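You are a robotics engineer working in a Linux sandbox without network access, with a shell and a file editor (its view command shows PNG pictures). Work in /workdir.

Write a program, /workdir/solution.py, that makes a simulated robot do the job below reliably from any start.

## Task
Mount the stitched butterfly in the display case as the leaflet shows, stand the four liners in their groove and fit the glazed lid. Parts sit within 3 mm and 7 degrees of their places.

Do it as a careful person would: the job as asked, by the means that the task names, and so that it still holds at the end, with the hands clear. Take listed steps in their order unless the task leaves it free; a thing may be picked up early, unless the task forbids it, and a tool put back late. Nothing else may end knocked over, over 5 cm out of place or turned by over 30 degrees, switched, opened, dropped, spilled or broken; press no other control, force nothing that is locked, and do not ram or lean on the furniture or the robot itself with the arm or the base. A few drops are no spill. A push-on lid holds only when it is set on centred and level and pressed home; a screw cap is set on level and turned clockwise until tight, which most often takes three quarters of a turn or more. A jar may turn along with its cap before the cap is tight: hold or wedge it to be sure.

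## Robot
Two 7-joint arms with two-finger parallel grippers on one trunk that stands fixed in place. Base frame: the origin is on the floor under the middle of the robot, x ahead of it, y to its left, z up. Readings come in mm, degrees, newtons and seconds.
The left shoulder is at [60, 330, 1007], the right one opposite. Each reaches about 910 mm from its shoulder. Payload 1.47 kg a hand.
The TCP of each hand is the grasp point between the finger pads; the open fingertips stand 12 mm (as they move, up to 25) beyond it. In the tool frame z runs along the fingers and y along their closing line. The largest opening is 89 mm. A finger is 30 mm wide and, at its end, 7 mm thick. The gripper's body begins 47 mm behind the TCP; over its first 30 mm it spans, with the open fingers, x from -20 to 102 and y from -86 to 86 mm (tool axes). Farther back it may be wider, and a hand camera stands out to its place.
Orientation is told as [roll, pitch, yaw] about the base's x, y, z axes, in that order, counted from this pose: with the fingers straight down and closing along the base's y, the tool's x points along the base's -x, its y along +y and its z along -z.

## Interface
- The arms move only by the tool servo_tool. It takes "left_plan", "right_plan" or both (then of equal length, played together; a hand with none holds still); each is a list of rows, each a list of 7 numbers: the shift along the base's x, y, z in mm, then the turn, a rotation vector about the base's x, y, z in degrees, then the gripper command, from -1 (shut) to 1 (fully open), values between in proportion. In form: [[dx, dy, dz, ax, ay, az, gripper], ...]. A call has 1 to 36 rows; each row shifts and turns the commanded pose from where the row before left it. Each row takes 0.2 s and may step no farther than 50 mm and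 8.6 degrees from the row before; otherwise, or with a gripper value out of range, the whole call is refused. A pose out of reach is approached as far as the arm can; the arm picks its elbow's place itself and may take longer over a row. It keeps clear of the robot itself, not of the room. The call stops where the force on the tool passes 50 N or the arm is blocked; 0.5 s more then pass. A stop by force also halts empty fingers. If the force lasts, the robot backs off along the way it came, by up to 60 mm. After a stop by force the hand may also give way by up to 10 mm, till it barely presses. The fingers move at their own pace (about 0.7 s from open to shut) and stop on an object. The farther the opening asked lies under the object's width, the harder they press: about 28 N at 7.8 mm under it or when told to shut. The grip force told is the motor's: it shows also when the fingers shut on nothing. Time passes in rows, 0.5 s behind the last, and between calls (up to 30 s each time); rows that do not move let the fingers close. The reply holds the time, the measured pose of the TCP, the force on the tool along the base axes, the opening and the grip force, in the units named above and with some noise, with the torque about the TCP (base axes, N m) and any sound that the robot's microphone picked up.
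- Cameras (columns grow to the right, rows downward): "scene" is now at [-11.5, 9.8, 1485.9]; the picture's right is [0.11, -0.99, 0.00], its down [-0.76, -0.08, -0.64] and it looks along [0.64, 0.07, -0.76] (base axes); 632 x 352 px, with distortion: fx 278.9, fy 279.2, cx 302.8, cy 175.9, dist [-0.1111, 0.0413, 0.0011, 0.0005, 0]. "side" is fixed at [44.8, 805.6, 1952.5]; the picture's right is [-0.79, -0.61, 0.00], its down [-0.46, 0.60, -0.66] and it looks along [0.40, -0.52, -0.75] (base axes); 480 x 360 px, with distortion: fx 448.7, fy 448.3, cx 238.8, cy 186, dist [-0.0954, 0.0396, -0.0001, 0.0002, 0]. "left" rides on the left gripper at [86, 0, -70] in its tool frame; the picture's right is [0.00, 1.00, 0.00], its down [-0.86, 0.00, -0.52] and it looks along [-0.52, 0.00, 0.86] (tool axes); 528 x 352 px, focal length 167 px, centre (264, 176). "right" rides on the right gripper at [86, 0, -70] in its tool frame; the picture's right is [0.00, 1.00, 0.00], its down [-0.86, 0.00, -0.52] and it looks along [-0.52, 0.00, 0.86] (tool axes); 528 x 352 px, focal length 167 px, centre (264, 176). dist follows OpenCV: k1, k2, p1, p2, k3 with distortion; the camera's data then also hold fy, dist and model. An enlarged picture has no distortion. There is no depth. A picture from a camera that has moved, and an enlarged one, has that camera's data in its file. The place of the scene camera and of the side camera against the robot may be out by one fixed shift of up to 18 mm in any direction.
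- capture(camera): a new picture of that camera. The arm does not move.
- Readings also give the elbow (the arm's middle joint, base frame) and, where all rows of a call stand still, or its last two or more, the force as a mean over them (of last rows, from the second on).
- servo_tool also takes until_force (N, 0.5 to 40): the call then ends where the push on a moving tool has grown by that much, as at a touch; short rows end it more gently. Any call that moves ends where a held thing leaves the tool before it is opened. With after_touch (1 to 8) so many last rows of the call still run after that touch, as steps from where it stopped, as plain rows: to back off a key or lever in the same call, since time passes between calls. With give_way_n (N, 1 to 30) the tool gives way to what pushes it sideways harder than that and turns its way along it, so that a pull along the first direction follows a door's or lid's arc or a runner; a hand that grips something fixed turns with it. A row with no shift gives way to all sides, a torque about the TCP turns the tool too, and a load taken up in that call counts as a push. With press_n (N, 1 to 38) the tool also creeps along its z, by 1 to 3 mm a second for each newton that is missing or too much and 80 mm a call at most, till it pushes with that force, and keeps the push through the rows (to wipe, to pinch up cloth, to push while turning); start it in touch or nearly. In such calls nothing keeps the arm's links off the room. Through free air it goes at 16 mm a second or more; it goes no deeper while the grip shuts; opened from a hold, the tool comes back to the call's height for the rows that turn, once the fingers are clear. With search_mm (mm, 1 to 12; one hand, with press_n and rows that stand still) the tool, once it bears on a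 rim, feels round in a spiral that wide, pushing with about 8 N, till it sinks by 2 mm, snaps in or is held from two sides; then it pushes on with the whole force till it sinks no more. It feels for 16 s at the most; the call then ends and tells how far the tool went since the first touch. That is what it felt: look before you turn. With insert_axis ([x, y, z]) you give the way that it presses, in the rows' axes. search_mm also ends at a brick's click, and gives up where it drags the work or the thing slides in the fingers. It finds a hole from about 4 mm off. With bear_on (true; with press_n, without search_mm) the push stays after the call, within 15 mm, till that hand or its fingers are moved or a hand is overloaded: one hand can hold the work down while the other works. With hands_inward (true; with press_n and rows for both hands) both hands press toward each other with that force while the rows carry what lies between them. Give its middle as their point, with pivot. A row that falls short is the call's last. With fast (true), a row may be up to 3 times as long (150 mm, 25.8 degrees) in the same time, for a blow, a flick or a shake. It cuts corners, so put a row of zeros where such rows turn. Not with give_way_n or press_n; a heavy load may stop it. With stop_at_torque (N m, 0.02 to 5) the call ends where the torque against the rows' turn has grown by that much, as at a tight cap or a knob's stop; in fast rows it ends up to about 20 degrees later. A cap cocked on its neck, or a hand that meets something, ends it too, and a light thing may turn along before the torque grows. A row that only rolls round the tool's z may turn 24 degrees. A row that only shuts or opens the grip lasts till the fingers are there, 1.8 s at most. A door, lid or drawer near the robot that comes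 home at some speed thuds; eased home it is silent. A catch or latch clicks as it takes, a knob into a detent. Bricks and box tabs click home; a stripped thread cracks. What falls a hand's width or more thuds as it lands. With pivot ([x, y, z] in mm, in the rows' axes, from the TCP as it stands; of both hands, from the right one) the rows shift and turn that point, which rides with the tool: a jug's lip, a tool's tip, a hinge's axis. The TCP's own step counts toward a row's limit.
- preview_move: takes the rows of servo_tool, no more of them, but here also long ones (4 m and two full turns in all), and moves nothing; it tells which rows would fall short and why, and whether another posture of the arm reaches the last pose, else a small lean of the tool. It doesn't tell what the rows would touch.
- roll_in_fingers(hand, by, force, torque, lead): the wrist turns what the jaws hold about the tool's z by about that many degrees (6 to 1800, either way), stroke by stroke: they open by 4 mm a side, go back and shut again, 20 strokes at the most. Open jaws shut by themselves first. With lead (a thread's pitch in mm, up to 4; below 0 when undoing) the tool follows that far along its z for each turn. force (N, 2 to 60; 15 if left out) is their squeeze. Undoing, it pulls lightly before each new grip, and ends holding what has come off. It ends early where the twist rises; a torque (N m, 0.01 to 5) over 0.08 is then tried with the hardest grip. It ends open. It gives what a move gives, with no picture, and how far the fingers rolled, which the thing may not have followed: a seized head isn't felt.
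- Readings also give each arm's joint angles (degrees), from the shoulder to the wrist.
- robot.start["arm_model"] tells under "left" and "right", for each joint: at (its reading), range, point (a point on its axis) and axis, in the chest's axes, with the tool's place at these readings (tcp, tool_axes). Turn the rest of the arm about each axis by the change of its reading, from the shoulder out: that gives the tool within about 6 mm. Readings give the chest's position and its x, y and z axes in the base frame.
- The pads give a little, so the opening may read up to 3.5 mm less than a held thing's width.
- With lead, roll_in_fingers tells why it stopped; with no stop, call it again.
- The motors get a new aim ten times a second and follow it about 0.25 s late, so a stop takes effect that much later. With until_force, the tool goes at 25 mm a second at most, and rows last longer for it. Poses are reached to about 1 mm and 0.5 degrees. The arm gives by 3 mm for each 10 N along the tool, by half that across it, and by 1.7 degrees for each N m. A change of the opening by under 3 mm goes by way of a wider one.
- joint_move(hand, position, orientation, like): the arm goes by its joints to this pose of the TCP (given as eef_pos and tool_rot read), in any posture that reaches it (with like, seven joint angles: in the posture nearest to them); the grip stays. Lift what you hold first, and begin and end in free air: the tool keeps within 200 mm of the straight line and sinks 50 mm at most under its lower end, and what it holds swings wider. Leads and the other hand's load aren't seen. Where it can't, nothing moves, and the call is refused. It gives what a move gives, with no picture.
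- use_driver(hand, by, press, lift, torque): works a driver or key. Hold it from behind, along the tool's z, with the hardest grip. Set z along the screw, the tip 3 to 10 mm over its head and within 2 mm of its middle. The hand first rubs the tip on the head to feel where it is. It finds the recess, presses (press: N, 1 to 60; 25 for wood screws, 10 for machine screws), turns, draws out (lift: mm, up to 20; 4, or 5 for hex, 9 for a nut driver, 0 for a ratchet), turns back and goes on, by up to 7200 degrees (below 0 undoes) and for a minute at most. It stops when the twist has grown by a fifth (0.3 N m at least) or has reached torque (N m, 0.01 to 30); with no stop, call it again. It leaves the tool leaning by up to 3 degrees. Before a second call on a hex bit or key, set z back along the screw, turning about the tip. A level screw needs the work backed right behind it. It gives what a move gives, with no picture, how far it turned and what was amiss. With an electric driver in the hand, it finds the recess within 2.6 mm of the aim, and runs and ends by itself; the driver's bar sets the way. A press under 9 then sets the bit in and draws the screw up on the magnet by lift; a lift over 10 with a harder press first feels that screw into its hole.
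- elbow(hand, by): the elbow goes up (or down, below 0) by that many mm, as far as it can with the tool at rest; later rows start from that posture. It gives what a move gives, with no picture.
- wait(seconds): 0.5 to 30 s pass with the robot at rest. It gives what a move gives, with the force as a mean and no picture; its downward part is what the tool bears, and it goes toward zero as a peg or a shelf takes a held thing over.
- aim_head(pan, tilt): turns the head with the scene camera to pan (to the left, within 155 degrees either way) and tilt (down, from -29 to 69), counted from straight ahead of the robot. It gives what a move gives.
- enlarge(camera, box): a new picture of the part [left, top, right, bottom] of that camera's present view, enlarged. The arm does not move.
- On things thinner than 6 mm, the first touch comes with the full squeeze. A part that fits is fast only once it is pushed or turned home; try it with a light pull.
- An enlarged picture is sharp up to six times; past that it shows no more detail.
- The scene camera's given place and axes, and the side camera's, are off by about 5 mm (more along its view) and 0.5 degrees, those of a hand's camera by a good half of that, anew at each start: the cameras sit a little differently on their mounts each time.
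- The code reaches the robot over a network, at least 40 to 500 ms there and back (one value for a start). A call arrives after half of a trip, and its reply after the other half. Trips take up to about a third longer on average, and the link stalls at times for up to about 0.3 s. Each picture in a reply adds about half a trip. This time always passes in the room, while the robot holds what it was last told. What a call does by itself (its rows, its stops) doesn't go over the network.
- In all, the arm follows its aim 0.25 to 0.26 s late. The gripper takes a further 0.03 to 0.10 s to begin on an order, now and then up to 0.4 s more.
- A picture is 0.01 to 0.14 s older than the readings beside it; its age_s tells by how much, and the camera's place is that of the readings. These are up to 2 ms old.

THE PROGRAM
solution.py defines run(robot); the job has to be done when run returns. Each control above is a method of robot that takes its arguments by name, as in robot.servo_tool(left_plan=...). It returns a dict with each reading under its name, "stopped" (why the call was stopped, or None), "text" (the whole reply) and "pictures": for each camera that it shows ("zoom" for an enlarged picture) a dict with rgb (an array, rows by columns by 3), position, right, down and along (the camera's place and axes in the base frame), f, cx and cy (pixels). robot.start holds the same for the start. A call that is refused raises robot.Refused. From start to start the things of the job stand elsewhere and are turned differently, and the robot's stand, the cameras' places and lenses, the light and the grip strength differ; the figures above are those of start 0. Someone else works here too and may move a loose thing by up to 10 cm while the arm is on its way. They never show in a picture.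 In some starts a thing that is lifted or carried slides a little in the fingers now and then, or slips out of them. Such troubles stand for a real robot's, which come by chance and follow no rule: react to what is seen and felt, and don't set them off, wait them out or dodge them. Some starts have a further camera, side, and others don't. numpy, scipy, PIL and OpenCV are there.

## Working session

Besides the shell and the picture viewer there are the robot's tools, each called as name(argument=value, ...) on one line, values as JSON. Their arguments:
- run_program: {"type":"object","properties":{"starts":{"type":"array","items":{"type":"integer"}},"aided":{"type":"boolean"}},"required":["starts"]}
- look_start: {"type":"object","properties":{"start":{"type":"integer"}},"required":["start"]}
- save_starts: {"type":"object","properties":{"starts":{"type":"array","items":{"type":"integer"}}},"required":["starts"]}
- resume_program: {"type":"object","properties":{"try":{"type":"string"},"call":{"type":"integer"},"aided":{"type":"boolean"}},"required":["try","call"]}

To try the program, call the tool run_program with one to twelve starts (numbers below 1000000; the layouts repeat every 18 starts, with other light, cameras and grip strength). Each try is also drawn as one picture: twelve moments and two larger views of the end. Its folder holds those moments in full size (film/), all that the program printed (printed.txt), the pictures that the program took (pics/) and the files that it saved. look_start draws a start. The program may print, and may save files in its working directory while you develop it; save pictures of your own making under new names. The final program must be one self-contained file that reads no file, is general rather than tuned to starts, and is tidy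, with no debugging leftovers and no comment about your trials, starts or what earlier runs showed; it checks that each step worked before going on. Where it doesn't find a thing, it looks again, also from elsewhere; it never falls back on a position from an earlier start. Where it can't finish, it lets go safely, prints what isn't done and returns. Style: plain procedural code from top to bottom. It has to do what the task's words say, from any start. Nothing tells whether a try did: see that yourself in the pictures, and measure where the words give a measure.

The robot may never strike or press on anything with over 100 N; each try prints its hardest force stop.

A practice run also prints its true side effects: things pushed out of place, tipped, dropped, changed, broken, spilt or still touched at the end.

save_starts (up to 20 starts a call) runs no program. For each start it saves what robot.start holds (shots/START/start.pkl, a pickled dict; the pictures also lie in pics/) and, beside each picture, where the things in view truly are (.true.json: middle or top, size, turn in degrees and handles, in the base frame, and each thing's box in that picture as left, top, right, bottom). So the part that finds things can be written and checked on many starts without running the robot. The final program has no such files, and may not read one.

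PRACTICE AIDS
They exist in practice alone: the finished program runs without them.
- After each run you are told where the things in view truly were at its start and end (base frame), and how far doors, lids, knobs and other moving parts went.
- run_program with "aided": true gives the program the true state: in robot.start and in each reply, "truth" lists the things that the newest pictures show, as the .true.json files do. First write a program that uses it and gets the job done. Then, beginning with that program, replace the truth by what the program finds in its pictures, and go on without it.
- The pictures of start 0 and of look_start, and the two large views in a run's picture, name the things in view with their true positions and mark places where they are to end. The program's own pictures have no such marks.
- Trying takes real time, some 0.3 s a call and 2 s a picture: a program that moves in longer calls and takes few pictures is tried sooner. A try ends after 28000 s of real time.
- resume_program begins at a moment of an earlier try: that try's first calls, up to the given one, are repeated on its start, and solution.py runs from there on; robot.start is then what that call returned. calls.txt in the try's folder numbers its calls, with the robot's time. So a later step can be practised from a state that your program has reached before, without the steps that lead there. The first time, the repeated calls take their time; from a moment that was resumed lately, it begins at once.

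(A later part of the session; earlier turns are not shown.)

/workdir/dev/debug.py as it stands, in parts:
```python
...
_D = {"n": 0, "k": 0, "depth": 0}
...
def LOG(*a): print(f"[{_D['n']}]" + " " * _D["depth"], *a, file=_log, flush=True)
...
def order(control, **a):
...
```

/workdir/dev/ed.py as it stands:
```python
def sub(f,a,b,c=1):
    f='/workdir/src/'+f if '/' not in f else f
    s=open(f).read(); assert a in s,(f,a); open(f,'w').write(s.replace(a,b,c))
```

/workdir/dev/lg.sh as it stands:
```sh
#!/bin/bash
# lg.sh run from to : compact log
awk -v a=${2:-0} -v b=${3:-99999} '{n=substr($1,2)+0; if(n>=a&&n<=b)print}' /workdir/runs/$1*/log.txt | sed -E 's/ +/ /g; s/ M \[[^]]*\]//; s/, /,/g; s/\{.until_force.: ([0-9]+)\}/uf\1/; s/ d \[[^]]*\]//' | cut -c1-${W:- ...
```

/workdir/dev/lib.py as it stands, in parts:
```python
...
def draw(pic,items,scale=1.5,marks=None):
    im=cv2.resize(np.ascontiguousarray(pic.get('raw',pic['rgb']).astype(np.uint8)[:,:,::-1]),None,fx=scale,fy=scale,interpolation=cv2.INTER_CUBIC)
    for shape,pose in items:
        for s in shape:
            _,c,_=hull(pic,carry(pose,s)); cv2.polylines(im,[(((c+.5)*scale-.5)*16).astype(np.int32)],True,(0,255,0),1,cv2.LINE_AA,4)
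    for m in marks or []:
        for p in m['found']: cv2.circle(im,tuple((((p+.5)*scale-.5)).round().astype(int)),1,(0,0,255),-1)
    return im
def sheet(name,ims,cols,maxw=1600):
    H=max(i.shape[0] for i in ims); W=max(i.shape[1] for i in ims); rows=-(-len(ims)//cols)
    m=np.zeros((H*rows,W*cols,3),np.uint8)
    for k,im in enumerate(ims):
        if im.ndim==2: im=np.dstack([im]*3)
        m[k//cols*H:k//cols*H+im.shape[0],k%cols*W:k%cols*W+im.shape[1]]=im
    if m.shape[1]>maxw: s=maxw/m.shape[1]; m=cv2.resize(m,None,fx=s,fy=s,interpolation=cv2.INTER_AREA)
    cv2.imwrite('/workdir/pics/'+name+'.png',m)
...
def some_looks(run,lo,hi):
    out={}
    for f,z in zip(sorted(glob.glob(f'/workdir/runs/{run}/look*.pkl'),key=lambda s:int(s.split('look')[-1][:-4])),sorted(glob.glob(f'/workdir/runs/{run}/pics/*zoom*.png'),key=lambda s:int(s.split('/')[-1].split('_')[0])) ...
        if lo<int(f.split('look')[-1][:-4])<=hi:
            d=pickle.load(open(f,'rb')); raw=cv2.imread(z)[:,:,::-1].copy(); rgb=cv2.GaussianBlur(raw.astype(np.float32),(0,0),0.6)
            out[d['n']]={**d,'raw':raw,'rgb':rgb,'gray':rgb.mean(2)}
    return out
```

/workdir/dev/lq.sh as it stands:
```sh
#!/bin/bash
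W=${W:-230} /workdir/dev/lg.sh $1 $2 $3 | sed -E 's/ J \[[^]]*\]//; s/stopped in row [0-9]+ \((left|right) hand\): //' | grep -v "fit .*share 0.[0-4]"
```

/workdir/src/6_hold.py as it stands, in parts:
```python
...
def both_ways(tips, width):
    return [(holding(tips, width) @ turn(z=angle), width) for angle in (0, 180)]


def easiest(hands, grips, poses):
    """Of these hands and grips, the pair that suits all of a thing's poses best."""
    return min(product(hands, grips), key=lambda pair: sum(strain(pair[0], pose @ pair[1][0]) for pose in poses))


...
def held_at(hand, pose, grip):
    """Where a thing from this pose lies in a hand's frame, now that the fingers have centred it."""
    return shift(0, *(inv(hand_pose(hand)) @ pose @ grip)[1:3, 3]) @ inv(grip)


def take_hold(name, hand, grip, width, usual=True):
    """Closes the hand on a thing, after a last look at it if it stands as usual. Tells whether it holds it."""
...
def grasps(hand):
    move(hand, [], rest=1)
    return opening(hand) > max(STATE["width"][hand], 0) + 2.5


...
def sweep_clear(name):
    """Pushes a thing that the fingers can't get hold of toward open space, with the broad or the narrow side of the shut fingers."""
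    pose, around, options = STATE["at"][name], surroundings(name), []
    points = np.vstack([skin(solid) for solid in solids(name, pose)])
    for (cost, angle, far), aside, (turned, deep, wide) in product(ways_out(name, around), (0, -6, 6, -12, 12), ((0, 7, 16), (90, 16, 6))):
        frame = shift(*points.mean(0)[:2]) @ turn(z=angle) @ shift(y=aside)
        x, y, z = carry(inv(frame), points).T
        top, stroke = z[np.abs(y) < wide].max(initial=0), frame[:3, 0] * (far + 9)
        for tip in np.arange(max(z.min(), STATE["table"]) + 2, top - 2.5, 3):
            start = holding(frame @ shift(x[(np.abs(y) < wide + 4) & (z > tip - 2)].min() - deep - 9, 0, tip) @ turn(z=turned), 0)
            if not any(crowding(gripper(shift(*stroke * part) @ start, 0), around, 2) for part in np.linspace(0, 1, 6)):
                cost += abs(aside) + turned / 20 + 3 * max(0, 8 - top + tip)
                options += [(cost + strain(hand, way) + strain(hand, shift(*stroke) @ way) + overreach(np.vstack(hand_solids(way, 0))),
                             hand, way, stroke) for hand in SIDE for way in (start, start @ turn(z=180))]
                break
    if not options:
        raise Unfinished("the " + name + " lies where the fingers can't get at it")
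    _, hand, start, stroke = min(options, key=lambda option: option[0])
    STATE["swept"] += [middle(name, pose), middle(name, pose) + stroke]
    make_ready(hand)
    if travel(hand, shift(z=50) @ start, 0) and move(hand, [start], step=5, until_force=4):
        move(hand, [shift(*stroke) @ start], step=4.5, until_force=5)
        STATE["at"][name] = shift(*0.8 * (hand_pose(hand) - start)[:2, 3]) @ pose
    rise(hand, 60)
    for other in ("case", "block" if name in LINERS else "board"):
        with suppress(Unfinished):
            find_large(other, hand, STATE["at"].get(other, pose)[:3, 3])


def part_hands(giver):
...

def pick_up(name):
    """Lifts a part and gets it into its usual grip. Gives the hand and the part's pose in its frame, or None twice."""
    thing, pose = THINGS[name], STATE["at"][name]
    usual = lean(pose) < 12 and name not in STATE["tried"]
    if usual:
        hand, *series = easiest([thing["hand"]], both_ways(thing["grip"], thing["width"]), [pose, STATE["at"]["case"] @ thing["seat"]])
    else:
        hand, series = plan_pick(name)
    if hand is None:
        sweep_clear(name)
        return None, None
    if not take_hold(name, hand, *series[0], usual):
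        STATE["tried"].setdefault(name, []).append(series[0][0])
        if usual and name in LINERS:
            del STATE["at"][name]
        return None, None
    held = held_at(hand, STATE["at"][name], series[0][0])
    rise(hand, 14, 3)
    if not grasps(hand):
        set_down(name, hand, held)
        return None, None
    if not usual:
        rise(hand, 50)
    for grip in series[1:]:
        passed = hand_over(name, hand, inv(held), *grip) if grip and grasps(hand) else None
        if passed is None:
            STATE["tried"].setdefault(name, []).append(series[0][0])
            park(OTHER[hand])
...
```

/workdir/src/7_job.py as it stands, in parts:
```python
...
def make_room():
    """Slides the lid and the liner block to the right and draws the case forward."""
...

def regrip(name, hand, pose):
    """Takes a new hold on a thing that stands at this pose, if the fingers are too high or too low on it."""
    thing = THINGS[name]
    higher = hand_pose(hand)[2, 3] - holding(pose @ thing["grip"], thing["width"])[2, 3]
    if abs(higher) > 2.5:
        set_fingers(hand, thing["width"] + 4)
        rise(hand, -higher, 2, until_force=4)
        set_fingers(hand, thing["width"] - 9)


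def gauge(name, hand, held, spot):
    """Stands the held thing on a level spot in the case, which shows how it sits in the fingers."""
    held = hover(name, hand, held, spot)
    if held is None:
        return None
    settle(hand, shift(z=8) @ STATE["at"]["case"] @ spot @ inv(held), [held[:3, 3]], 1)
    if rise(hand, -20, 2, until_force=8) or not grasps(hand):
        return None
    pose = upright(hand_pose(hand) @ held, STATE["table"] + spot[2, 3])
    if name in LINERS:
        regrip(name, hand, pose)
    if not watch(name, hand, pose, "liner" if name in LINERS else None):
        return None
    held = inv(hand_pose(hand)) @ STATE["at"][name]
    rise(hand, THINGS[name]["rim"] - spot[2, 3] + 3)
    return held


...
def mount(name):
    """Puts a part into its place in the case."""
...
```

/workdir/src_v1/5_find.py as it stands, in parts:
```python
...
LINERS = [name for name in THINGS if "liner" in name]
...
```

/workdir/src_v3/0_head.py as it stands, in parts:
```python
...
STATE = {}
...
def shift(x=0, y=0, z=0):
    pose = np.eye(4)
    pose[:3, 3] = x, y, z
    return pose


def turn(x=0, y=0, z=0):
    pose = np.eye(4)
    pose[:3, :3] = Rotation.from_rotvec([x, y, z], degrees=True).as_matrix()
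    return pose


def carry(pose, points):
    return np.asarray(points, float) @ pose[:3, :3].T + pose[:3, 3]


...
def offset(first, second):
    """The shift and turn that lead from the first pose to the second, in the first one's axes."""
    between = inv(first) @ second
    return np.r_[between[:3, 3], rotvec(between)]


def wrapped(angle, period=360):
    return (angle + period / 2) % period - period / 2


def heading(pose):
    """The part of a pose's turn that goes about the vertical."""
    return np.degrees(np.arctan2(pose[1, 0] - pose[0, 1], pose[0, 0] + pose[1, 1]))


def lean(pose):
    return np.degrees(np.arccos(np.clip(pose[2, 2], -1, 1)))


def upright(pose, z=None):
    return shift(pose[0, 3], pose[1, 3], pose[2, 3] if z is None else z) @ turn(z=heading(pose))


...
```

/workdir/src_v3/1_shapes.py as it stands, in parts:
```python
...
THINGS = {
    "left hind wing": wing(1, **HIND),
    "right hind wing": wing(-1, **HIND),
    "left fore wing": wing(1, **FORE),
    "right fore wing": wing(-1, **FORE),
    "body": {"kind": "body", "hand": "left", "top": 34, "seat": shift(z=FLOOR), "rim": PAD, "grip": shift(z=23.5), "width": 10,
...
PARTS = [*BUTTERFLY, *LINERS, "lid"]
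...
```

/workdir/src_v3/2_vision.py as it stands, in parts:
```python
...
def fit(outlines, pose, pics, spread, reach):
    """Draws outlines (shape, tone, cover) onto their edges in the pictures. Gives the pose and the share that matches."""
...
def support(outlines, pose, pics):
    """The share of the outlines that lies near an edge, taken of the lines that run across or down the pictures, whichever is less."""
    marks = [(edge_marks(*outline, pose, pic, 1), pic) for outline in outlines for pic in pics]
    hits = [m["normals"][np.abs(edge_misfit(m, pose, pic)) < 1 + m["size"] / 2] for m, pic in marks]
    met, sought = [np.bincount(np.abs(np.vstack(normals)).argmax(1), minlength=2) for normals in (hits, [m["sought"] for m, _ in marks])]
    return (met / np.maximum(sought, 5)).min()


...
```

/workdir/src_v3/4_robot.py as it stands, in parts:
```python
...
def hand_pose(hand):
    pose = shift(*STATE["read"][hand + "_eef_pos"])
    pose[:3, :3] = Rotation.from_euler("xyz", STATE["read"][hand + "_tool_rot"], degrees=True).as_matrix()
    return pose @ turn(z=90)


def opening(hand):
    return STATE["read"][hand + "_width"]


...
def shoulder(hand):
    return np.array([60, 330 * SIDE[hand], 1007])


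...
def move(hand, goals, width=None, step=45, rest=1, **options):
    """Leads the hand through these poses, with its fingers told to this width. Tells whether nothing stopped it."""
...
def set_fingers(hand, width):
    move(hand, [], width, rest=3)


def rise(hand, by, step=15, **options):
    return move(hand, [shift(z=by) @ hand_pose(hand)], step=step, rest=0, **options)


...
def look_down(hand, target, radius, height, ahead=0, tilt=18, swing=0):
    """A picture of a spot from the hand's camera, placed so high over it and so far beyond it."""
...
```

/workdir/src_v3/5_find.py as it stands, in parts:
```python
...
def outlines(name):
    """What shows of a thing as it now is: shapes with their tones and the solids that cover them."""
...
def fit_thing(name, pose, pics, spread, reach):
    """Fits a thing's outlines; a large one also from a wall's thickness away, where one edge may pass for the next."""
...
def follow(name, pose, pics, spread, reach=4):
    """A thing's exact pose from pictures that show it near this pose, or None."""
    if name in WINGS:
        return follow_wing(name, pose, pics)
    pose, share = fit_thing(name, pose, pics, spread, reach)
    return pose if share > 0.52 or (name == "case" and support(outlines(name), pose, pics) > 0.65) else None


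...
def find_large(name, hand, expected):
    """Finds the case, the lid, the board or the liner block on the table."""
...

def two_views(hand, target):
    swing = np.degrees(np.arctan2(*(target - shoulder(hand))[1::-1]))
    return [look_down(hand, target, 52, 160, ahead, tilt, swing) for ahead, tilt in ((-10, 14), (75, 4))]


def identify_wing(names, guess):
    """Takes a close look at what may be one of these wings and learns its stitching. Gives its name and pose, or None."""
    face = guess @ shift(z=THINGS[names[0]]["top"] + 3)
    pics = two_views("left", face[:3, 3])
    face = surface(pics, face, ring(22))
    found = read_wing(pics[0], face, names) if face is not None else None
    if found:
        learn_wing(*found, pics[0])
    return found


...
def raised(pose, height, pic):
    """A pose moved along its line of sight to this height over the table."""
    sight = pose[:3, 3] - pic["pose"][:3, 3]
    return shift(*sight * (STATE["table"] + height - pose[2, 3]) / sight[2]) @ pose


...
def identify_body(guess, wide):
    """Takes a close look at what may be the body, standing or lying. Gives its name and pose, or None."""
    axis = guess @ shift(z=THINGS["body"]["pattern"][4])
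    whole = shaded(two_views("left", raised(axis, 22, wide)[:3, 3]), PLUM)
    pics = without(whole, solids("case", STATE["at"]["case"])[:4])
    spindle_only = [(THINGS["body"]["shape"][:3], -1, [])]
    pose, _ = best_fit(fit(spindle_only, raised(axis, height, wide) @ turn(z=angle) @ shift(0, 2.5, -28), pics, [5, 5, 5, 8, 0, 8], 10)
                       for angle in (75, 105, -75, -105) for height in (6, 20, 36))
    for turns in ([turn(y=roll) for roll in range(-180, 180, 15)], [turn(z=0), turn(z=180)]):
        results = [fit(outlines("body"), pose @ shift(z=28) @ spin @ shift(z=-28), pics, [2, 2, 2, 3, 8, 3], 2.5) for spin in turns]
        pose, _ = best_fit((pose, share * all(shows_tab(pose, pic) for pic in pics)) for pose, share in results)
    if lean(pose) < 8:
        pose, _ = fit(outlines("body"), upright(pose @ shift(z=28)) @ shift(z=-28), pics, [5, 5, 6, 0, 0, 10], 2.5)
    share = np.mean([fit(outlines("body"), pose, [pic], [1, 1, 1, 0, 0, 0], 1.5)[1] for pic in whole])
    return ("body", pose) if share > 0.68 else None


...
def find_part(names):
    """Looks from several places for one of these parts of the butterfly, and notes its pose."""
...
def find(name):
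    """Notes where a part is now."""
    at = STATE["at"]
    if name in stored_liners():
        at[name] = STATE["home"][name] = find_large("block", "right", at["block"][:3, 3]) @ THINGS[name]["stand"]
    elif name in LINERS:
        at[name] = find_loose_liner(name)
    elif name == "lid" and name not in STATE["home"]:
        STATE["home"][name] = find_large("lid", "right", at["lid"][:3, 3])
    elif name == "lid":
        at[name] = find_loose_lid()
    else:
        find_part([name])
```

```bash
cd /workdir/dev; f(){ W=220 ./lq.sh $1 $2 $3 | grep -v " fit " | grep -vE "^\[[0-9]+\] \. [lr] [13] \[" | cut -c1-${4:-150}; echo; }; f 034_start410 158 178; f 034_start407 226 262 200 | grep -E "uf|search|< gauge"; f 034_start407 548 560; f 034_start409 258 282
```

```text
[158] . l 16 [ 1.1 -1.1 -28.2] g0 uf15 (539.7,30.0,789.3|-81.6,0.1) F [-0.2,0.0,1.1] w 0.0 18.4 TOUCH
[158] < feel -0.30 
[159] < press_home True 
[159] > is_seated right hind wing left
[162] < is_seated True [-0.06 0.19 0.37 -0.13 0.28 0.07]
[162] > mount left fore wing
[162] > pick_up left fore wing
[162] > take_hold left fore wing left (0.2,-2.7,44.7|-132.0,0.0) 37.50 True
[163] . l 10 [178.4 225.2 -18.1] g51 (717.4,257.0,806.2|-131.9,0.5) F [0.0,-0.1,0.0] w 50.0 0.1
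[164] < take_hold False 
[164] < pick_up [None,None] 
[164] > find_part [left fore wing]
[165] . l 10 [-61.1 3.2 161.5] g89 (657.0,259.5,966.4|-90.0,18.1) F [-0.3,0.1,0.2] w 88.8 0.0
[166] > recognise_wing left fore wing (744.2,192.1,740.3|-45.0,0.0)
[167] . l 16 [ 87.1 -43. -133.6] g89 (742.7,216.0,833.4|-0.1,0.3) F [-0.1,0.4,-0.2] w 88.8 0.1
[169] . l 15 [ 4.8 -19.7 -0.6] g89 (749.3,197.2,832.3|-89.7,0.2) F [0.4,0.2,-0.3] w 88.8 0.2
[171] . l 15 [ -5. -29.5 0.5] g89 (744.1,168.5,832.5|179.9,0.5) F [0.2,0.3,0.5] w 88.8 0.0
[172] . elbow [2.9,60.3,23.0,50.0,-21.2,72.8,-68.8] (744.2,168.6,832.6|179.9,0.4) t 279.4
[174] . l 15 [-24.4 23.4 0.2] g89 (720.4,189.4,833.5|90.2,0.1) F [-0.3,0.1,-0.7] w 88.8 0.1
[175] . elbow [3.8,50.3,13.6,65.7,-11.4,65.4,-162.4] (720.5,189.9,833.5|90.2,0.1) t 284.9
[176] < recognise_wing [left fore wing,(735.0,175.2,743.1|-9.7,53.0)] 
[176] > pick_up left fore wing
[176] > plan_pick left fore wing
[176] < plan_pick [left,[[(-3.8,-7.7,20.4|-30.3,53.0),66.60],[(0.0,-0.0,-9.8|0.0,180.0),12],[(0.2,-2.7,44.7|-132.0,0.0),37.50]]] 
[176] > take_hold left fore wing left (-3.8,-7.7,20.4|-30.3,53.0) 66.60 False
[177] . l 32 [ 19.8 -4.9 -16.3] g76 (739.4,183.3,816.5|-40.3,0.3) F [0.4,-0.2,-0.1] w 76.0 0.1
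[178] . l 6 [ 0.9 1.7 -29.3] g76 (741.1,185.1,788.0|-39.9,0.1) F [-0.2,-0.4,0.2] w 76.0 0.0

[228] . l 6 [ 0.1 0.2 -16.6] g23 uf5 (599.4,204.2,785.8|-90.0,0.2) F [-0.2,0.2,0.3] w 22.8 0.0
[229] . l 2 [ 0.4 -0.6 1.6] g23 uf4 (600.4,204.3,788.0|-90.5,0.3) F [-0.1,0.1,0.7] w 22.8 0.1
[239] . l 10 [ 0. 0. -20.] g1 uf8 (582.4,-60.4,796.0|-87.3,0.1) F [-0.1,-0.6,0.5] w 10.2 28.0 TOUCH
[242] < gauge (0.0,-0.6,-42.2|0.0,0.1) [ 0.01 -0.57 -42.2 0.1 0.1 0. ]
[247] . l 7 [ 0. 0. -9.2] g1 uf20 (595.6,-60.8,796.2|-87.3,0.4) F [-2.2,1.7,9.3] w 10.2 27.8
[248] . l 5 [0. 0. 0.] g1 {'press_n': 12,'search_mm': 2} (592.2,-61.7,795.0|-86.7,0.8) F [-2.8,0.8,10.2] w 10.2 27.0
[256] . l 10 [ 0. 0. -20.] g1 uf8 (583.4,-63.6,796.2|-87.7,0.4) F [0.8,-0.6,1.1] w 10.2 27.6 TOUCH
[259] < gauge (0.0,-0.6,-42.2|0.0,0.4) [ 0.01 -0.57 -42.2 0.2 0.4 0. ]
[261] . l 6 [ 0. 0. -9.] g1 uf20 (597.8,-62.8,795.9|-87.6,0.7) F [-2.4,1.3,10.6] w 10.2 28.2
[262] . l 5 [0. 0. 0.] g1 {'press_n': 12,'search_mm': 3} (601.3,-61.6,794.5|-87.4,0.1) F [-2.5,1.1,7.5] w 10.2 27.8
[549] . r 6 [ 0.3 -0. -16.9] g22 uf5 (547.8,-491.8,780.8|-6.2,0.0) F [-0.1,-0.2,1.4] w 23.0 0.4
[550] . r 2 [-0.2 -1. 1. ] g22 uf4 (547.3,-492.3,781.3|-6.7,0.0) F [-0.2,0.0,0.0] w 22.5 0.1
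[551] < take_hold True 
[552] . r 5 [ 0. 0. 14.] g0 (547.7,-492.6,795.6|-6.7,0.2) F [-0.3,-0.7,-1.9] w 9.2 27.8
[553] < pick_up [right,(75.5,-0.5,-41.3|-90.0,0.0)] 
[553] > insert lid right (75.5,-0.5,-41.3|-90.0,0.0)
[553] > hover lid right (75.5,-0.5,-41.3|-90.0,0.0) (0.0,0.0,42.0|0.0,0.0)
[554] . r 25 [-18. 423. 35.2] g0 (528.8,-70.6,828.9|3.7,0.1) F [0.4,0.9,-2.0] w 9.6 28.0
[557] < hover None 
[557] < insert False 
[559] . r 2 [ 0. 0. 20.] g0 (530.0,-70.6,850.6|3.7,0.1) F [0.1,-0.1,-1.8] w 9.6 27.3
[559] > set_down lid right (75.5,-0.5,-41.3|-90.0,0.0)

[259] . l 6 [ 0. 0. -8.8] g1 uf20 (591.7,-98.6,800.9|89.9,0.4) F [-0.3,1.7,6.3] w 10.0 27.8
[260] . l 5 [0. 0. 0.] g1 {'press_n': 12,'search_mm': 2} (590.2,-98.7,795.2|90.9,1.1) F [1.9,-1.8,7.7] w 10.0 28.0
[261] < insert True 
[263] . l 5 [ 0. 0. 35.] g15 (589.7,-96.8,825.4|90.0,0.4) F [0.1,-0.3,0.3] w 14.8 0.2
[263] > press_home body left
[263] > feel left (591.2,-97.9,779.9|90.0,0.0) 15 9
[264] . l 2 [ 1.5 -1.1 -9.9] g0 (590.8,-97.1,814.9|90.0,0.4) F [-0.1,-0.4,-0.2] w 0.0 21.9
[265] . l 15 [ 0.4 -0.8 -26.9] g0 uf15 (590.8,-99.6,804.3|90.0,0.1) F [0.0,-0.7,1.4] w 0.0 22.2 TOUCH
[265] < feel 0.10 
[266] < press_home True 
[266] > is_seated body left
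[269] < is_seated False [-3.75 0.44 0.12 -0.01 6.67 0.84]
[269] > find_part [body]
[270] . l 26 [-63.7 25.1 128. ] g89 (528.7,-72.2,966.7|-90.0,18.5) F [-0.3,0.3,-0.6] w 88.7 0.1
[271] > identify_body (589.6,-98.9,739.9|-180.0,0.0) pic
[272] . l 8 [ 0.6 20.5 -132.9] g89 (527.3,-53.2,834.0|-129.2,13.7) F [0.7,-0.5,0.2] w 88.7 0.1
[274] . l 4 [ 56.9 -43.1 12.7] g89 (586.1,-96.2,845.7|-128.9,4.0) F [-1.1,-0.7,0.2] w 88.7 0.1
[275] < identify_body [body,(590.6,-99.0,746.8|-89.5,0.0)] 
[275] > goes_home body
[275] > press_home body left 30
[275] > feel left (590.5,-99.2,779.9|-128.9,0.0) 15 30
[276] . l 2 [ 4.4 -3. -9.2] g0 (591.2,-99.6,836.5|-128.9,0.5) F [-0.7,0.4,1.4] w 0.0 22.9
[277] . l 36 [ -0.7 0.4 -69.5] g0 uf15 (590.7,-99.4,804.2|-129.0,0.2) F [-0.7,0.4,1.8] w 0.0 22.1 TOUCH
[277] < feel 0.00 
[278] < press_home True 
[278] < goes_home True 
[278] > look_over
[278] > find_large case left [587.84 -94.12 739.9 ]
[279] . l 9 [-80.1 -2.4 78.6] g89 (512.8,-101.2,919.2|-90.0,17.9) F [-0.1,0.1,0.1] w 89.0 0.0
[280] < find_large (591.0,-99.2,739.9|-90.4,0.0) 
[282] > is_seated left hind wing left
```

```bash
cd /workdir/dev; grep -h "< identify_body" ../runs/03[34]*/log.txt | sed -E 's/ +/ /g; s/< identify_body//' | tr '\n' ' '; echo; grep -E "identify_body" ../runs/034_start407/log.txt; W=200 ./lg.sh 034_start407 554 558 | cut -c1-140;  python3 - <<'E'
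from lib import *
L=some_looks('034_start407',96,108); L.update(some_looks('034_start407',554,558))
print(list(L))
ims=[cv2.putText(draw(p,[],0.8),str(n),(5,20),0,0.7,(0,255,0),2) for n,p in list(L.items())[-6:]]
sheet('b407',ims,3,1400)
E
cat v20.py
```

```text
[104]  [body,(734.5,273.8,744.5|165.1,87.9)]  [326]  [body,(773.1,265.9,745.3|-117.2,89.2)]  [367]  [body,(759.3,201.6,744.9|-106.5,88.0)]  [99]  [body,(550.7,215.7,746.9|-93.2,0.0)]  [99]  [body,(655.2,97.1,741.4|145.4,0.0)]  [101]  [body,(535.2,189.1,745.6|-82.8,0.0)]  [97]  [body,(502.2,199.4,745.0|-94.5,0.0)]  [99]  [body,(420.7,144.2,746.4|-87.8,0.0)]  [99]  [body,(432.0,286.9,746.8|-85.2,0.0)]  [99]  [body,(438.0,240.0,745.3|-81.0,0.0)]  [99]  [body,(519.1,286.7,747.0|-89.8,0.0)]  [103]  [body,(458.2,207.4,746.3|-91.1,0.0)]  [98]  [body,(666.2,274.7,741.3|-173.2,0.0)]  [101]  [body,(602.2,205.1,739.1|-89.4,0.0)]  [323]  [body,(603.4,204.1,742.9|-86.2,0.0)]  [109]  [body,(443.8,201.1,747.1|-90.9,0.0)]  [109]  [body,(572.4,40.1,739.3|70.2,0.0)]  [275]  [body,(590.6,-99.0,746.8|-89.5,0.0)]  [100]  [body,(551.4,309.5,747.6|-91.0,0.0)]  [100]  [body,(564.9,307.6,740.9|52.6,0.0)]  [113]  [body,(494.2,274.9,745.5|-92.1,0.0)]  [100]  [body,(569.6,247.1,741.7|-129.6,0.0)]  [101]  [body,(733.5,275.2,744.9|164.9,87.7)]  [101]  [body,(655.1,96.6,741.0|145.5,0.0)]  
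[97]   > identify_body (607.2,205.1,740.0|-180.0,0.0) pic
[101]   < identify_body [body,(602.2,205.1,739.1|-89.4,0.0)] 
[319]   > identify_body (604.2,203.1,740.0|-180.0,0.0) pic
[323]   < identify_body [body,(603.4,204.1,742.9|-86.2,0.0)] 
[554] . r 25 [-18. 423. 35.2] g0 (528.8,-70.6,828.9|3.7,0.1) F [0.4,0.9,-2.0] w 9.6 28.0 J [12,23,18,111,-9,46,-57]
[555] . r 1 [0. 0. 0.] g0 (528.9,-70.7,829.2|3.8,0.1) F [0.1,0.4,-1.4] w 9.6 27.8 J [12,23,18,111,-9,46,-58]
[557] fit lid [557,556] (605.0,-66.3,781.6|-85.8,1.3) share 0.49
[557] fit lid [557,556] (613.9,-63.8,786.8|-86.4,3.2) share 0.29
[557] fit lid [557,556] (597.1,-66.2,781.1|-86.6,1.3) share 0.37
[557] fit lid [557,556] (606.2,-75.5,780.7|-85.6,1.0) share 0.43
[557] fit lid [557,556] (604.7,-59.7,781.1|-85.9,0.9) share 0.41
[557] < hover None 
[557] < insert False 
[558] . r 1 [0. 0. 0.] g0 (528.9,-70.7,829.2|3.7,0.1) F [0.5,0.1,-1.9] w 9.6 28.2 J [12,23,18,111,-9,46,-58]
[97, 99, 101, 103, 556, 557]
from lib import *
import lib,re
run='030_start9'; txt=open(f'/workdir/runs/{run}/log.txt').read(); STATE.update(pickle.load(open(f'/workdir/runs/{run}/state198.pkl','rb')))
STATE['at']['case']=shift(584.3,-109.3,740)@turn(z=-93); L=some_looks(run,198,460); wide=None
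calls=re.findall(r'\[(\d+)\] *> identify_body \(([-\d.]+),([-\d.]+),[\d.]+\|([-\d.]+)',txt); ends=[int(k) for k in re.findall(r'\[(\d+)\] *> (?:identify_body)',txt)]
own=set()
for n,x,y,a in calls:
    n=int(n)
    if n<199: continue
    ks=[k for k in L if k>n][:2]; w=max(k for k in L if k<=n and k not in own); own|=set(ks)
    g=shift(float(x),float(y),740)@turn(z=float(a))
    if norm(g[:2,3]-[584,-109])>140: continue
    lib.two_views=lambda h,t:[L[k] for k in ks]
    r=identify_body(g,L[w]); print(n,x,y,r and (middle('body',r[1]).round(),round(lean(r[1]))),flush=True)
```

View /workdir/pics/b407.png

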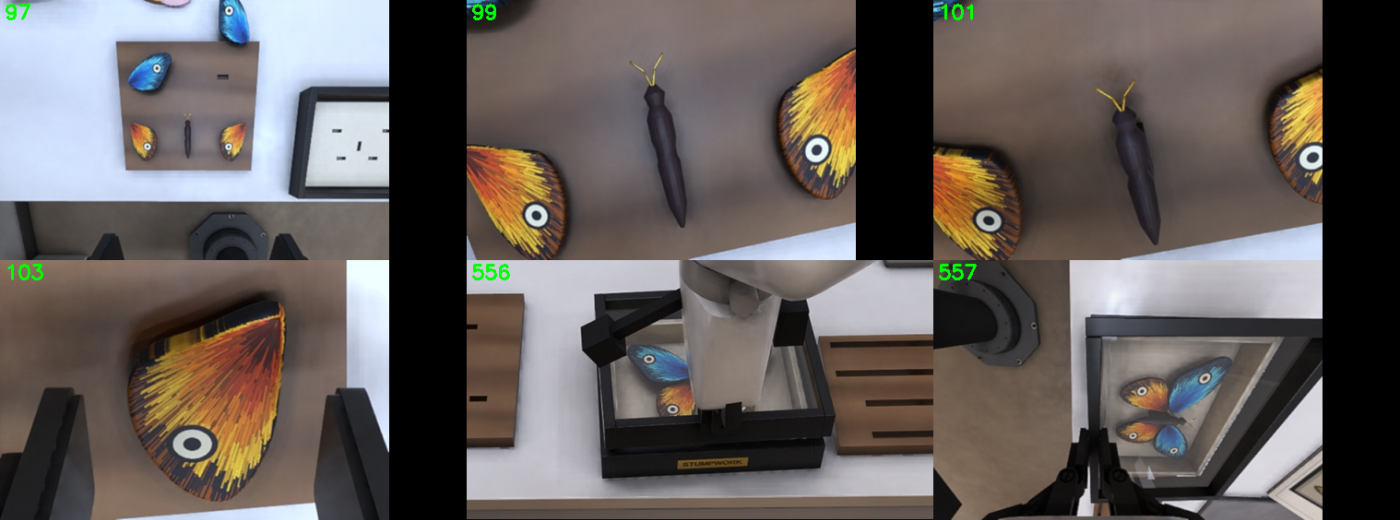

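```bash
cd /workdir/dev; python3 - <<'E'
import re,glob
for d in sorted(glob.glob('/workdir/runs/0[23][1346]_start[134]??')):
    t=open(d+'/log.txt').read(); k=t.find('> mount lid')
    if k<0: continue
    best={}
    for n,s in re.findall(r'\[(\d+)\] *fit lid .* share ([\d.]+)',t[k:]): best[n]=max(best.get(n,0),float(s))
    print(d[-3:],*list(best.values())[2:9],end=' | ')
E
echo; sed -n '/^def edge_marks/,/^def best_fit/p' ../src/2_vision.py
```

```text
108 0.73 0.77 0.63 | 120 0.84 0.74 | 122 0.68 0.65 | 124 0.71 0.69 | 302 0.69 0.6 | 303 0.73 0.58 | 304 0.81 0.64 | 305 0.69 0.57 | 306 0.86 0.71 | 307 0.89 0.77 | 309 0.94 0.68 0.67 | 311 0.81 0.65 | 396 0.84 0.72 | 397 0.71 0.57 | 398 0.78 0.7 | 399 0.68 0.68 | 400 0.62 0.57 | 401 0.79 0.65 | 402 0.7 0.66 | 403 0.68 0.67 | 405 0.79 0.62 | 406 0.72 0.65 | 407 0.49 0.91 0.6 0.55 | 408 0.74 0.59 | 409 0.77 0.6 | 410 0.74 0.82 0.56 | 411 0.81 0.65 | 412 0.91 0.7 0.58 | 413 0.86 0.69 | 414 0.75 0.68 | 416 0.63 0.61 | 
def edge_marks(shape, tone, cover, pose, pic, reach):
    """Looks for edges across a shape's outline, so far to either side."""
    points, normals, size = outline_points(shape, cover, pose, pic)
    pixels = project(pic, carry(pose, points))
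    steps = np.linspace(-1, 1, 41) * np.maximum(reach / size, 2.5)[:, None]
    rise = contrast(pic, pixels[:, None] + normals[:, None] * steps[..., None], 0.8 * normals[:, None], tone)
    best = (rise * (1 - 0.4 * np.linspace(-1, 1, 41) ** 2)).argmax(1)
    peak, place = [values[np.arange(len(points)), best][:, None] for values in (rise, steps)]
    weight = np.maximum(rise - 0.6 * peak, 0) * (np.abs(steps - place) < 2.5) + 1e-9
    found = pixels + normals * ((weight * steps).sum(1) / weight.sum(1))[:, None]
    sharp = (peak[:, 0] > 5) & (best > 0) & (best < 40)
    return {"points": points[sharp], "normals": normals[sharp], "found": found[sharp], "size": size[sharp], "sought": normals}


def edge_misfit(marks, pose, pic):
    return ((project(pic, carry(pose, marks["points"])) - marks["found"]) * marks["normals"]).sum(1) * marks["size"]


def fit(outlines, pose, pics, spread, reach):
    """Draws outlines (shape, tone, cover) onto their edges in the pictures. Gives the pose and the share that matches."""
    for now in [r for r in (16, 10, 6, 4, 2.5, 1.5, 1) if r <= reach]:
        marks = [(edge_marks(*outline, pose, pic, now), pic) for outline in outlines for pic in pics]
        pose = nudged(pose, solve(lambda change: np.concatenate(
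            [edge_misfit(m, nudged(pose, change), pic) for m, pic in marks]), spread, now / 5))
    hits = sum((np.abs(edge_misfit(m, pose, pic)) < 0.35 + m["size"] / 2).sum() for m, pic in marks)
    return pose, hits / max(20, sum(len(m["sought"]) for m, _ in marks))


def support(outlines, pose, pics):
    """The share of the outlines that lies near an edge, taken of the lines that run across or down the pictures, whichever is less."""
    marks = [(edge_marks(*outline, pose, pic, 1), pic) for outline in outlines for pic in pics]
    hits = [m["normals"][np.abs(edge_misfit(m, pose, pic)) < 1 + m["size"] / 2] for m, pic in marks]
    met, sought = [np.bincount(np.abs(np.vstack(normals)).argmax(1), minlength=2) for normals in (hits, [m["sought"] for m, _ in marks])]
    return (met / np.maximum(sought, 5)).min()


def best_fit(results):
```

```bash
cd /workdir/dev; cat > v21.py <<'E'
from lib import *
import re
for d in sorted(glob.glob('/workdir/runs/03[34]_start*')):
    run=d.split('/')[-1]; t=open(d+'/log.txt').read(); k=t.find('> hover lid')
    if k<0: continue
    seen={}
    for n,a,b,x,y,z,h,s in re.findall(r'\[(\d+)\] *fit lid \[(\d+), ?(\d+)\] \(([-\d.]+),([-\d.]+),([\d.]+)\|([-\d.]+),.* share ([\d.]+)',t[k:]):
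        if float(s)>seen.get(n,[0])[-1]: seen[n]=[int(a),int(b),float(x),float(y),float(z),float(h),float(s)]
    STATE.update(mounted=PARTS[:-1],at={})
    out=[]
    for n,(a,b,x,y,z,h,s) in list(seen.items())[:3]:
        L=some_looks(run,b-1,a); pics=[L[a],L[b]]
        pose,share=fit_thing('lid',shift(x,y,z)@turn(z=h),pics,[6]*6,4)
        wrong=[fit(outlines('lid'),pose@shift(*w),pics,[6]*6,4) for w in((0,9),(0,-9),(9,0),(-9,0),(20,20))]
        wrong=[(support(outlines('lid'),p,pics),sh) for p,sh in wrong if norm(offset(pose,p)[:2])>3]
        out.append(f"{share:.2f}/{support(outlines('lid'),pose,pics):.2f} (wrong {max(w[1] for w in wrong):.2f}/{max(wrong)[0]:.2f})")
    print(run[-3:],*out,flush=True)
E
timeout 550 python3 v21.py
```

```text
396 0.84/0.91 (wrong 0.53/0.61) 0.73/0.81 (wrong 0.52/0.60)
397 0.71/0.81 (wrong 0.48/0.55) 0.59/0.76 (wrong 0.49/0.57)
398 0.78/0.86 (wrong 0.54/0.60) 0.70/0.81 (wrong 0.47/0.53)
399 0.68/0.76 (wrong 0.54/0.64) 0.64/0.78 (wrong 0.53/0.62)
400 0.62/0.69 (wrong 0.45/0.58) 0.58/0.65 (wrong 0.46/0.53)
401 0.80/0.91 (wrong 0.58/0.57) 0.63/0.79 (wrong 0.49/0.63)
402 0.70/0.89 (wrong 0.52/0.64) 0.67/0.78 (wrong 0.48/0.52)
403 0.68/0.79 (wrong 0.54/0.57) 0.64/0.80 (wrong 0.53/0.65)
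405 0.79/0.88 (wrong 0.58/0.61) 0.66/0.81 (wrong 0.52/0.58)
406 0.72/0.87 (wrong 0.56/0.56) 0.72/0.75 (wrong 0.43/0.50)
407 0.49/0.76 (wrong 0.43/0.46) 0.60/0.77 (wrong 0.50/0.49) 0.55/0.70 (wrong 0.44/0.57)
408 0.74/0.91 (wrong 0.49/0.56) 0.60/0.70 (wrong 0.44/0.60)
409 0.77/0.82 (wrong 0.56/0.65) 0.64/0.75 (wrong 0.51/0.64)
410 0.74/0.81 (wrong 0.52/0.53) 0.82/0.84 (wrong 0.52/0.63) 0.65/0.73 (wrong 0.46/0.56)
411 0.81/0.86 (wrong 0.53/0.58) 0.70/0.84 (wrong 0.49/0.59)
412 0.70/0.82 (wrong 0.55/0.58) 0.57/0.81 (wrong 0.48/0.64)
413 0.86/0.91 (wrong 0.51/0.58) 0.69/0.78 (wrong 0.50/0.61)
414 0.75/0.87 (wrong 0.49/0.50) 0.68/0.77 (wrong 0.52/0.59)
416 0.63/0.79 (wrong 0.51/0.51) 0.62/0.77 (wrong 0.47/0.59)
```

```bash
cd /workdir/dev; python3 - <<'E'
from ed import sub
sub('5_find.py','''(name == "case" and support(''','''(name in ("case", "lid") and support(''')
sub('5_find.py','''def two_views(hand, target):
    swing = np.degrees(np.arctan2(*(target - shoulder(hand))[1::-1]))
    return [look_down(hand, target, 52, 160, ahead, tilt, swing) for ahead, tilt in ((-10, 14), (75, 4))]
''','''def two_views(spot, leeway=0):
    """Two pictures of a pose, from places in line with the arm, or turned by the leeway to lie across its x axis."""
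    outward = np.degrees(np.arctan2(*(spot[:3, 3] - shoulder("left"))[1::-1]))
    swing = max((outward, outward - leeway, outward + leeway), key=lambda angle: abs(wrapped(angle - heading(spot), 180)))
    return [look_down("left", spot[:3, 3], 52, 160, ahead, tilt, swing) for ahead, tilt in ((-10, 14), (75, 4))]
''')
sub('5_find.py','''two_views("left", face[:3, 3])''','''two_views(face)''')
sub('5_find.py','''two_views("left", raised(axis, 22, wide)[:3, 3])''','''two_views(raised(axis, 22, wide), 45)''')
sub('5_find.py','''        at[name] = STATE["home"][name] = find_large("block", "right", at["block"][:3, 3]) @ THINGS[name]["stand"]
''','''        with suppress(Unfinished):
            find_large("block", "right", at["block"][:3, 3])
        at[name] = STATE["home"][name] = at["block"] @ THINGS[name]["stand"]
''')
sub('7_job.py','''    if name in LINERS:
        regrip(name, hand, pose)
''','''    regrip(name, hand, pose)
''')
sub('6_hold.py','''    rise(hand, 14, 3)
    if not grasps(hand):
''','''    if not lift_out(name, hand, held):
''')
sub('6_hold.py','''def pick_up(''','''def lift_out(name, hand, held):
    """Lifts a thing a little, after righting it if it leans in its slot. Tells whether it came up, and nothing else with it."""
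    pose = hand_pose(hand) @ held
    if 3 < lean(pose) < 18:
        move(hand, [upright(pose, carry(pose, THINGS[name]["foot"])[:, 2].max()) @ inv(held)], step=4, until_force=8)
    rise(hand, 14, 3)
    if name != "lid" and order("wait", seconds=2)[hand + "_wrist_force"][2] < -1:
        rise(hand, -14, 3, until_force=4)
        set_fingers(hand, opening(hand) + 4)
    return grasps(hand)


def pick_up(''')
E
echo " lift_out" >> trace.txt; grep -n "def order" -A32 debug.py | head -60
cat > e14.py <<'E'
_lo = lift_out
def lift_out(name, hand, held):
    r = _lo(name, hand, held); LOG("WEIGHT", name, r, order("wait", seconds=2)[hand + "_wrist_force"]); return r
def tilt(name, angle):
    find(name)
    pose = STATE["at"][name]
    hand, (grip, width) = easiest(["right"], both_ways(THINGS[name]["grip"], 6), [pose])
    take_hold(name, hand, grip, width)
    pose = STATE["at"][name]; held = held_at(hand, pose, grip)
    move(hand, [pose @ shift(z=6) @ turn(x=angle) @ shift(z=-4.5) @ inv(held)], step=3)
    set_fingers(hand, 16)
    move(hand, [hand_pose(hand) @ shift(z=45)], step=8)
    STATE["tried"][name] = []
    LOG("DROP", name)
_D["cap"] = 900
try:
    make_room()
    find_part(["body"])
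    STATE["at"]["body"] = shift(z=-6 if lean(STATE["at"]["body"]) < 5 else 0) @ STATE["at"]["body"]
    mount("body")
    for n, a in zip(LINERS, (-10, 10, -10, 10)):
        tilt(n, a); mount(n)
except Unfinished as e: LOG("UNFINISHED", e); print("UNFINISHED", e)
E
python3 build.py exp e14.py
```

```text
18:def order(control, **a):
19-    try: r = _order(control, **a)
20-    except STATE["robot"].Refused as e: LOG("  REFUSED", control, a.get("hand"), np.round(a.get("position", 0)), np.round(a.get("orientation", 0)), str(e)[:200]); raise
21-    _D["n"] += 1
22-    if r.get("time_s", 0) > _D.get("cap", 1e9): raise RuntimeError("time cap")
23-    if control == "servo_tool":
24-        h = "left" if "left_plan" in a else "right"; rows = np.array(a[h + "_plan"])
25-        extra = [l for l in r["text"].split("\n") if any(w in l.lower() for w in ("sound", "click", "thud", "short", "search", "felt", "stop", "slid", "left the"))]
26-        LOG("  .", h[0], len(rows), rows[:, :3].sum(0).round(1), f"g{(rows[-1,6]+1)*44.5:.0f}", {k: v for k, v in a.items() if "plan" not in k} or "", SH(hand_pose(h)), "F", r[h + "_wrist_force"], "M", r[h + "_moment"], "w", r[h + "_width"], r[h + "_gripper_force"], "J", [int(j) for j in r[h + "_joint angles"]], *[e.replace("the force on the tool changed by as much as was asked; the commanded pose now lies on the row's line, as far along as the tool got", "TOUCH")[:260] for e in extra])
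27-    elif control not in ("enlarge",): LOG("  .", control, r.get("stopped") or "", STATE["read"].get(a.get("hand", "") + "_joint angles", ""), SH(hand_pose(a["hand"])) if "hand" in a else "", "t", STATE["read"]["time_s"])
28-    if "truth" in r and control == "enlarge":
29-        ch = []
30-        for t in r["truth"]:
31-            if "centre" in t and "yaw" in t:
32-                key = (t["name"], tuple(t["centre"]), t["yaw"], t["tilt"])
33-                if key not in _D.setdefault("seen", set()): _D["seen"].add(key); ch.append(f"{t['name']}{[int(x) for x in t['centre']]}y{t['yaw']:.0f}t{t['tilt']}")
34-        if ch: LOG("  T", *ch)
35-    return r
36-_look = look
37-def look(camera, points):
38-    p = _look(camera, points); p["n"] = _D["n"]; p["camera"] = camera
39-    _pk.dump({k: v for k, v in p.items() if k not in ("rgb", "gray")}, open(f"look{_D['n']:03d}.pkl", "wb")); return p
40-def _overlay(tag, shape, pose, pics):
41-    ims = []
42-    for p in pics[:2]:
43-        im = np.ascontiguousarray(p["rgb"].astype(np.uint8)[:, :, ::-1])
44-        for ss, col in ((p["blockers"], (255, 0, 255)), ([carry(pose, s) for s in shape], (0, 255, 0))):
45-            for s in ss: cv2.polylines(im, [(np.clip(hull(p, s)[1], -3000, 3000) * 16).astype(np.int32)], True, col, 1, cv2.LINE_AA, 4)
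46-        ims.append(im)
47-    _D["k"] += 1
48-    cv2.imwrite(f"ov{_D['n']:03d}_{_D['k']:03d}_{tag}.jpg", np.hstack([np.pad(i, ((0, max(j.shape[0] for j in ims) - i.shape[0]), (0, 0), (0, 0))) for i in ims]), [cv2.IMWRITE_JPEG_QUALITY, 88])
49-_fit = fit
50-def fit(outs, pose, pics, spread, reach):
```

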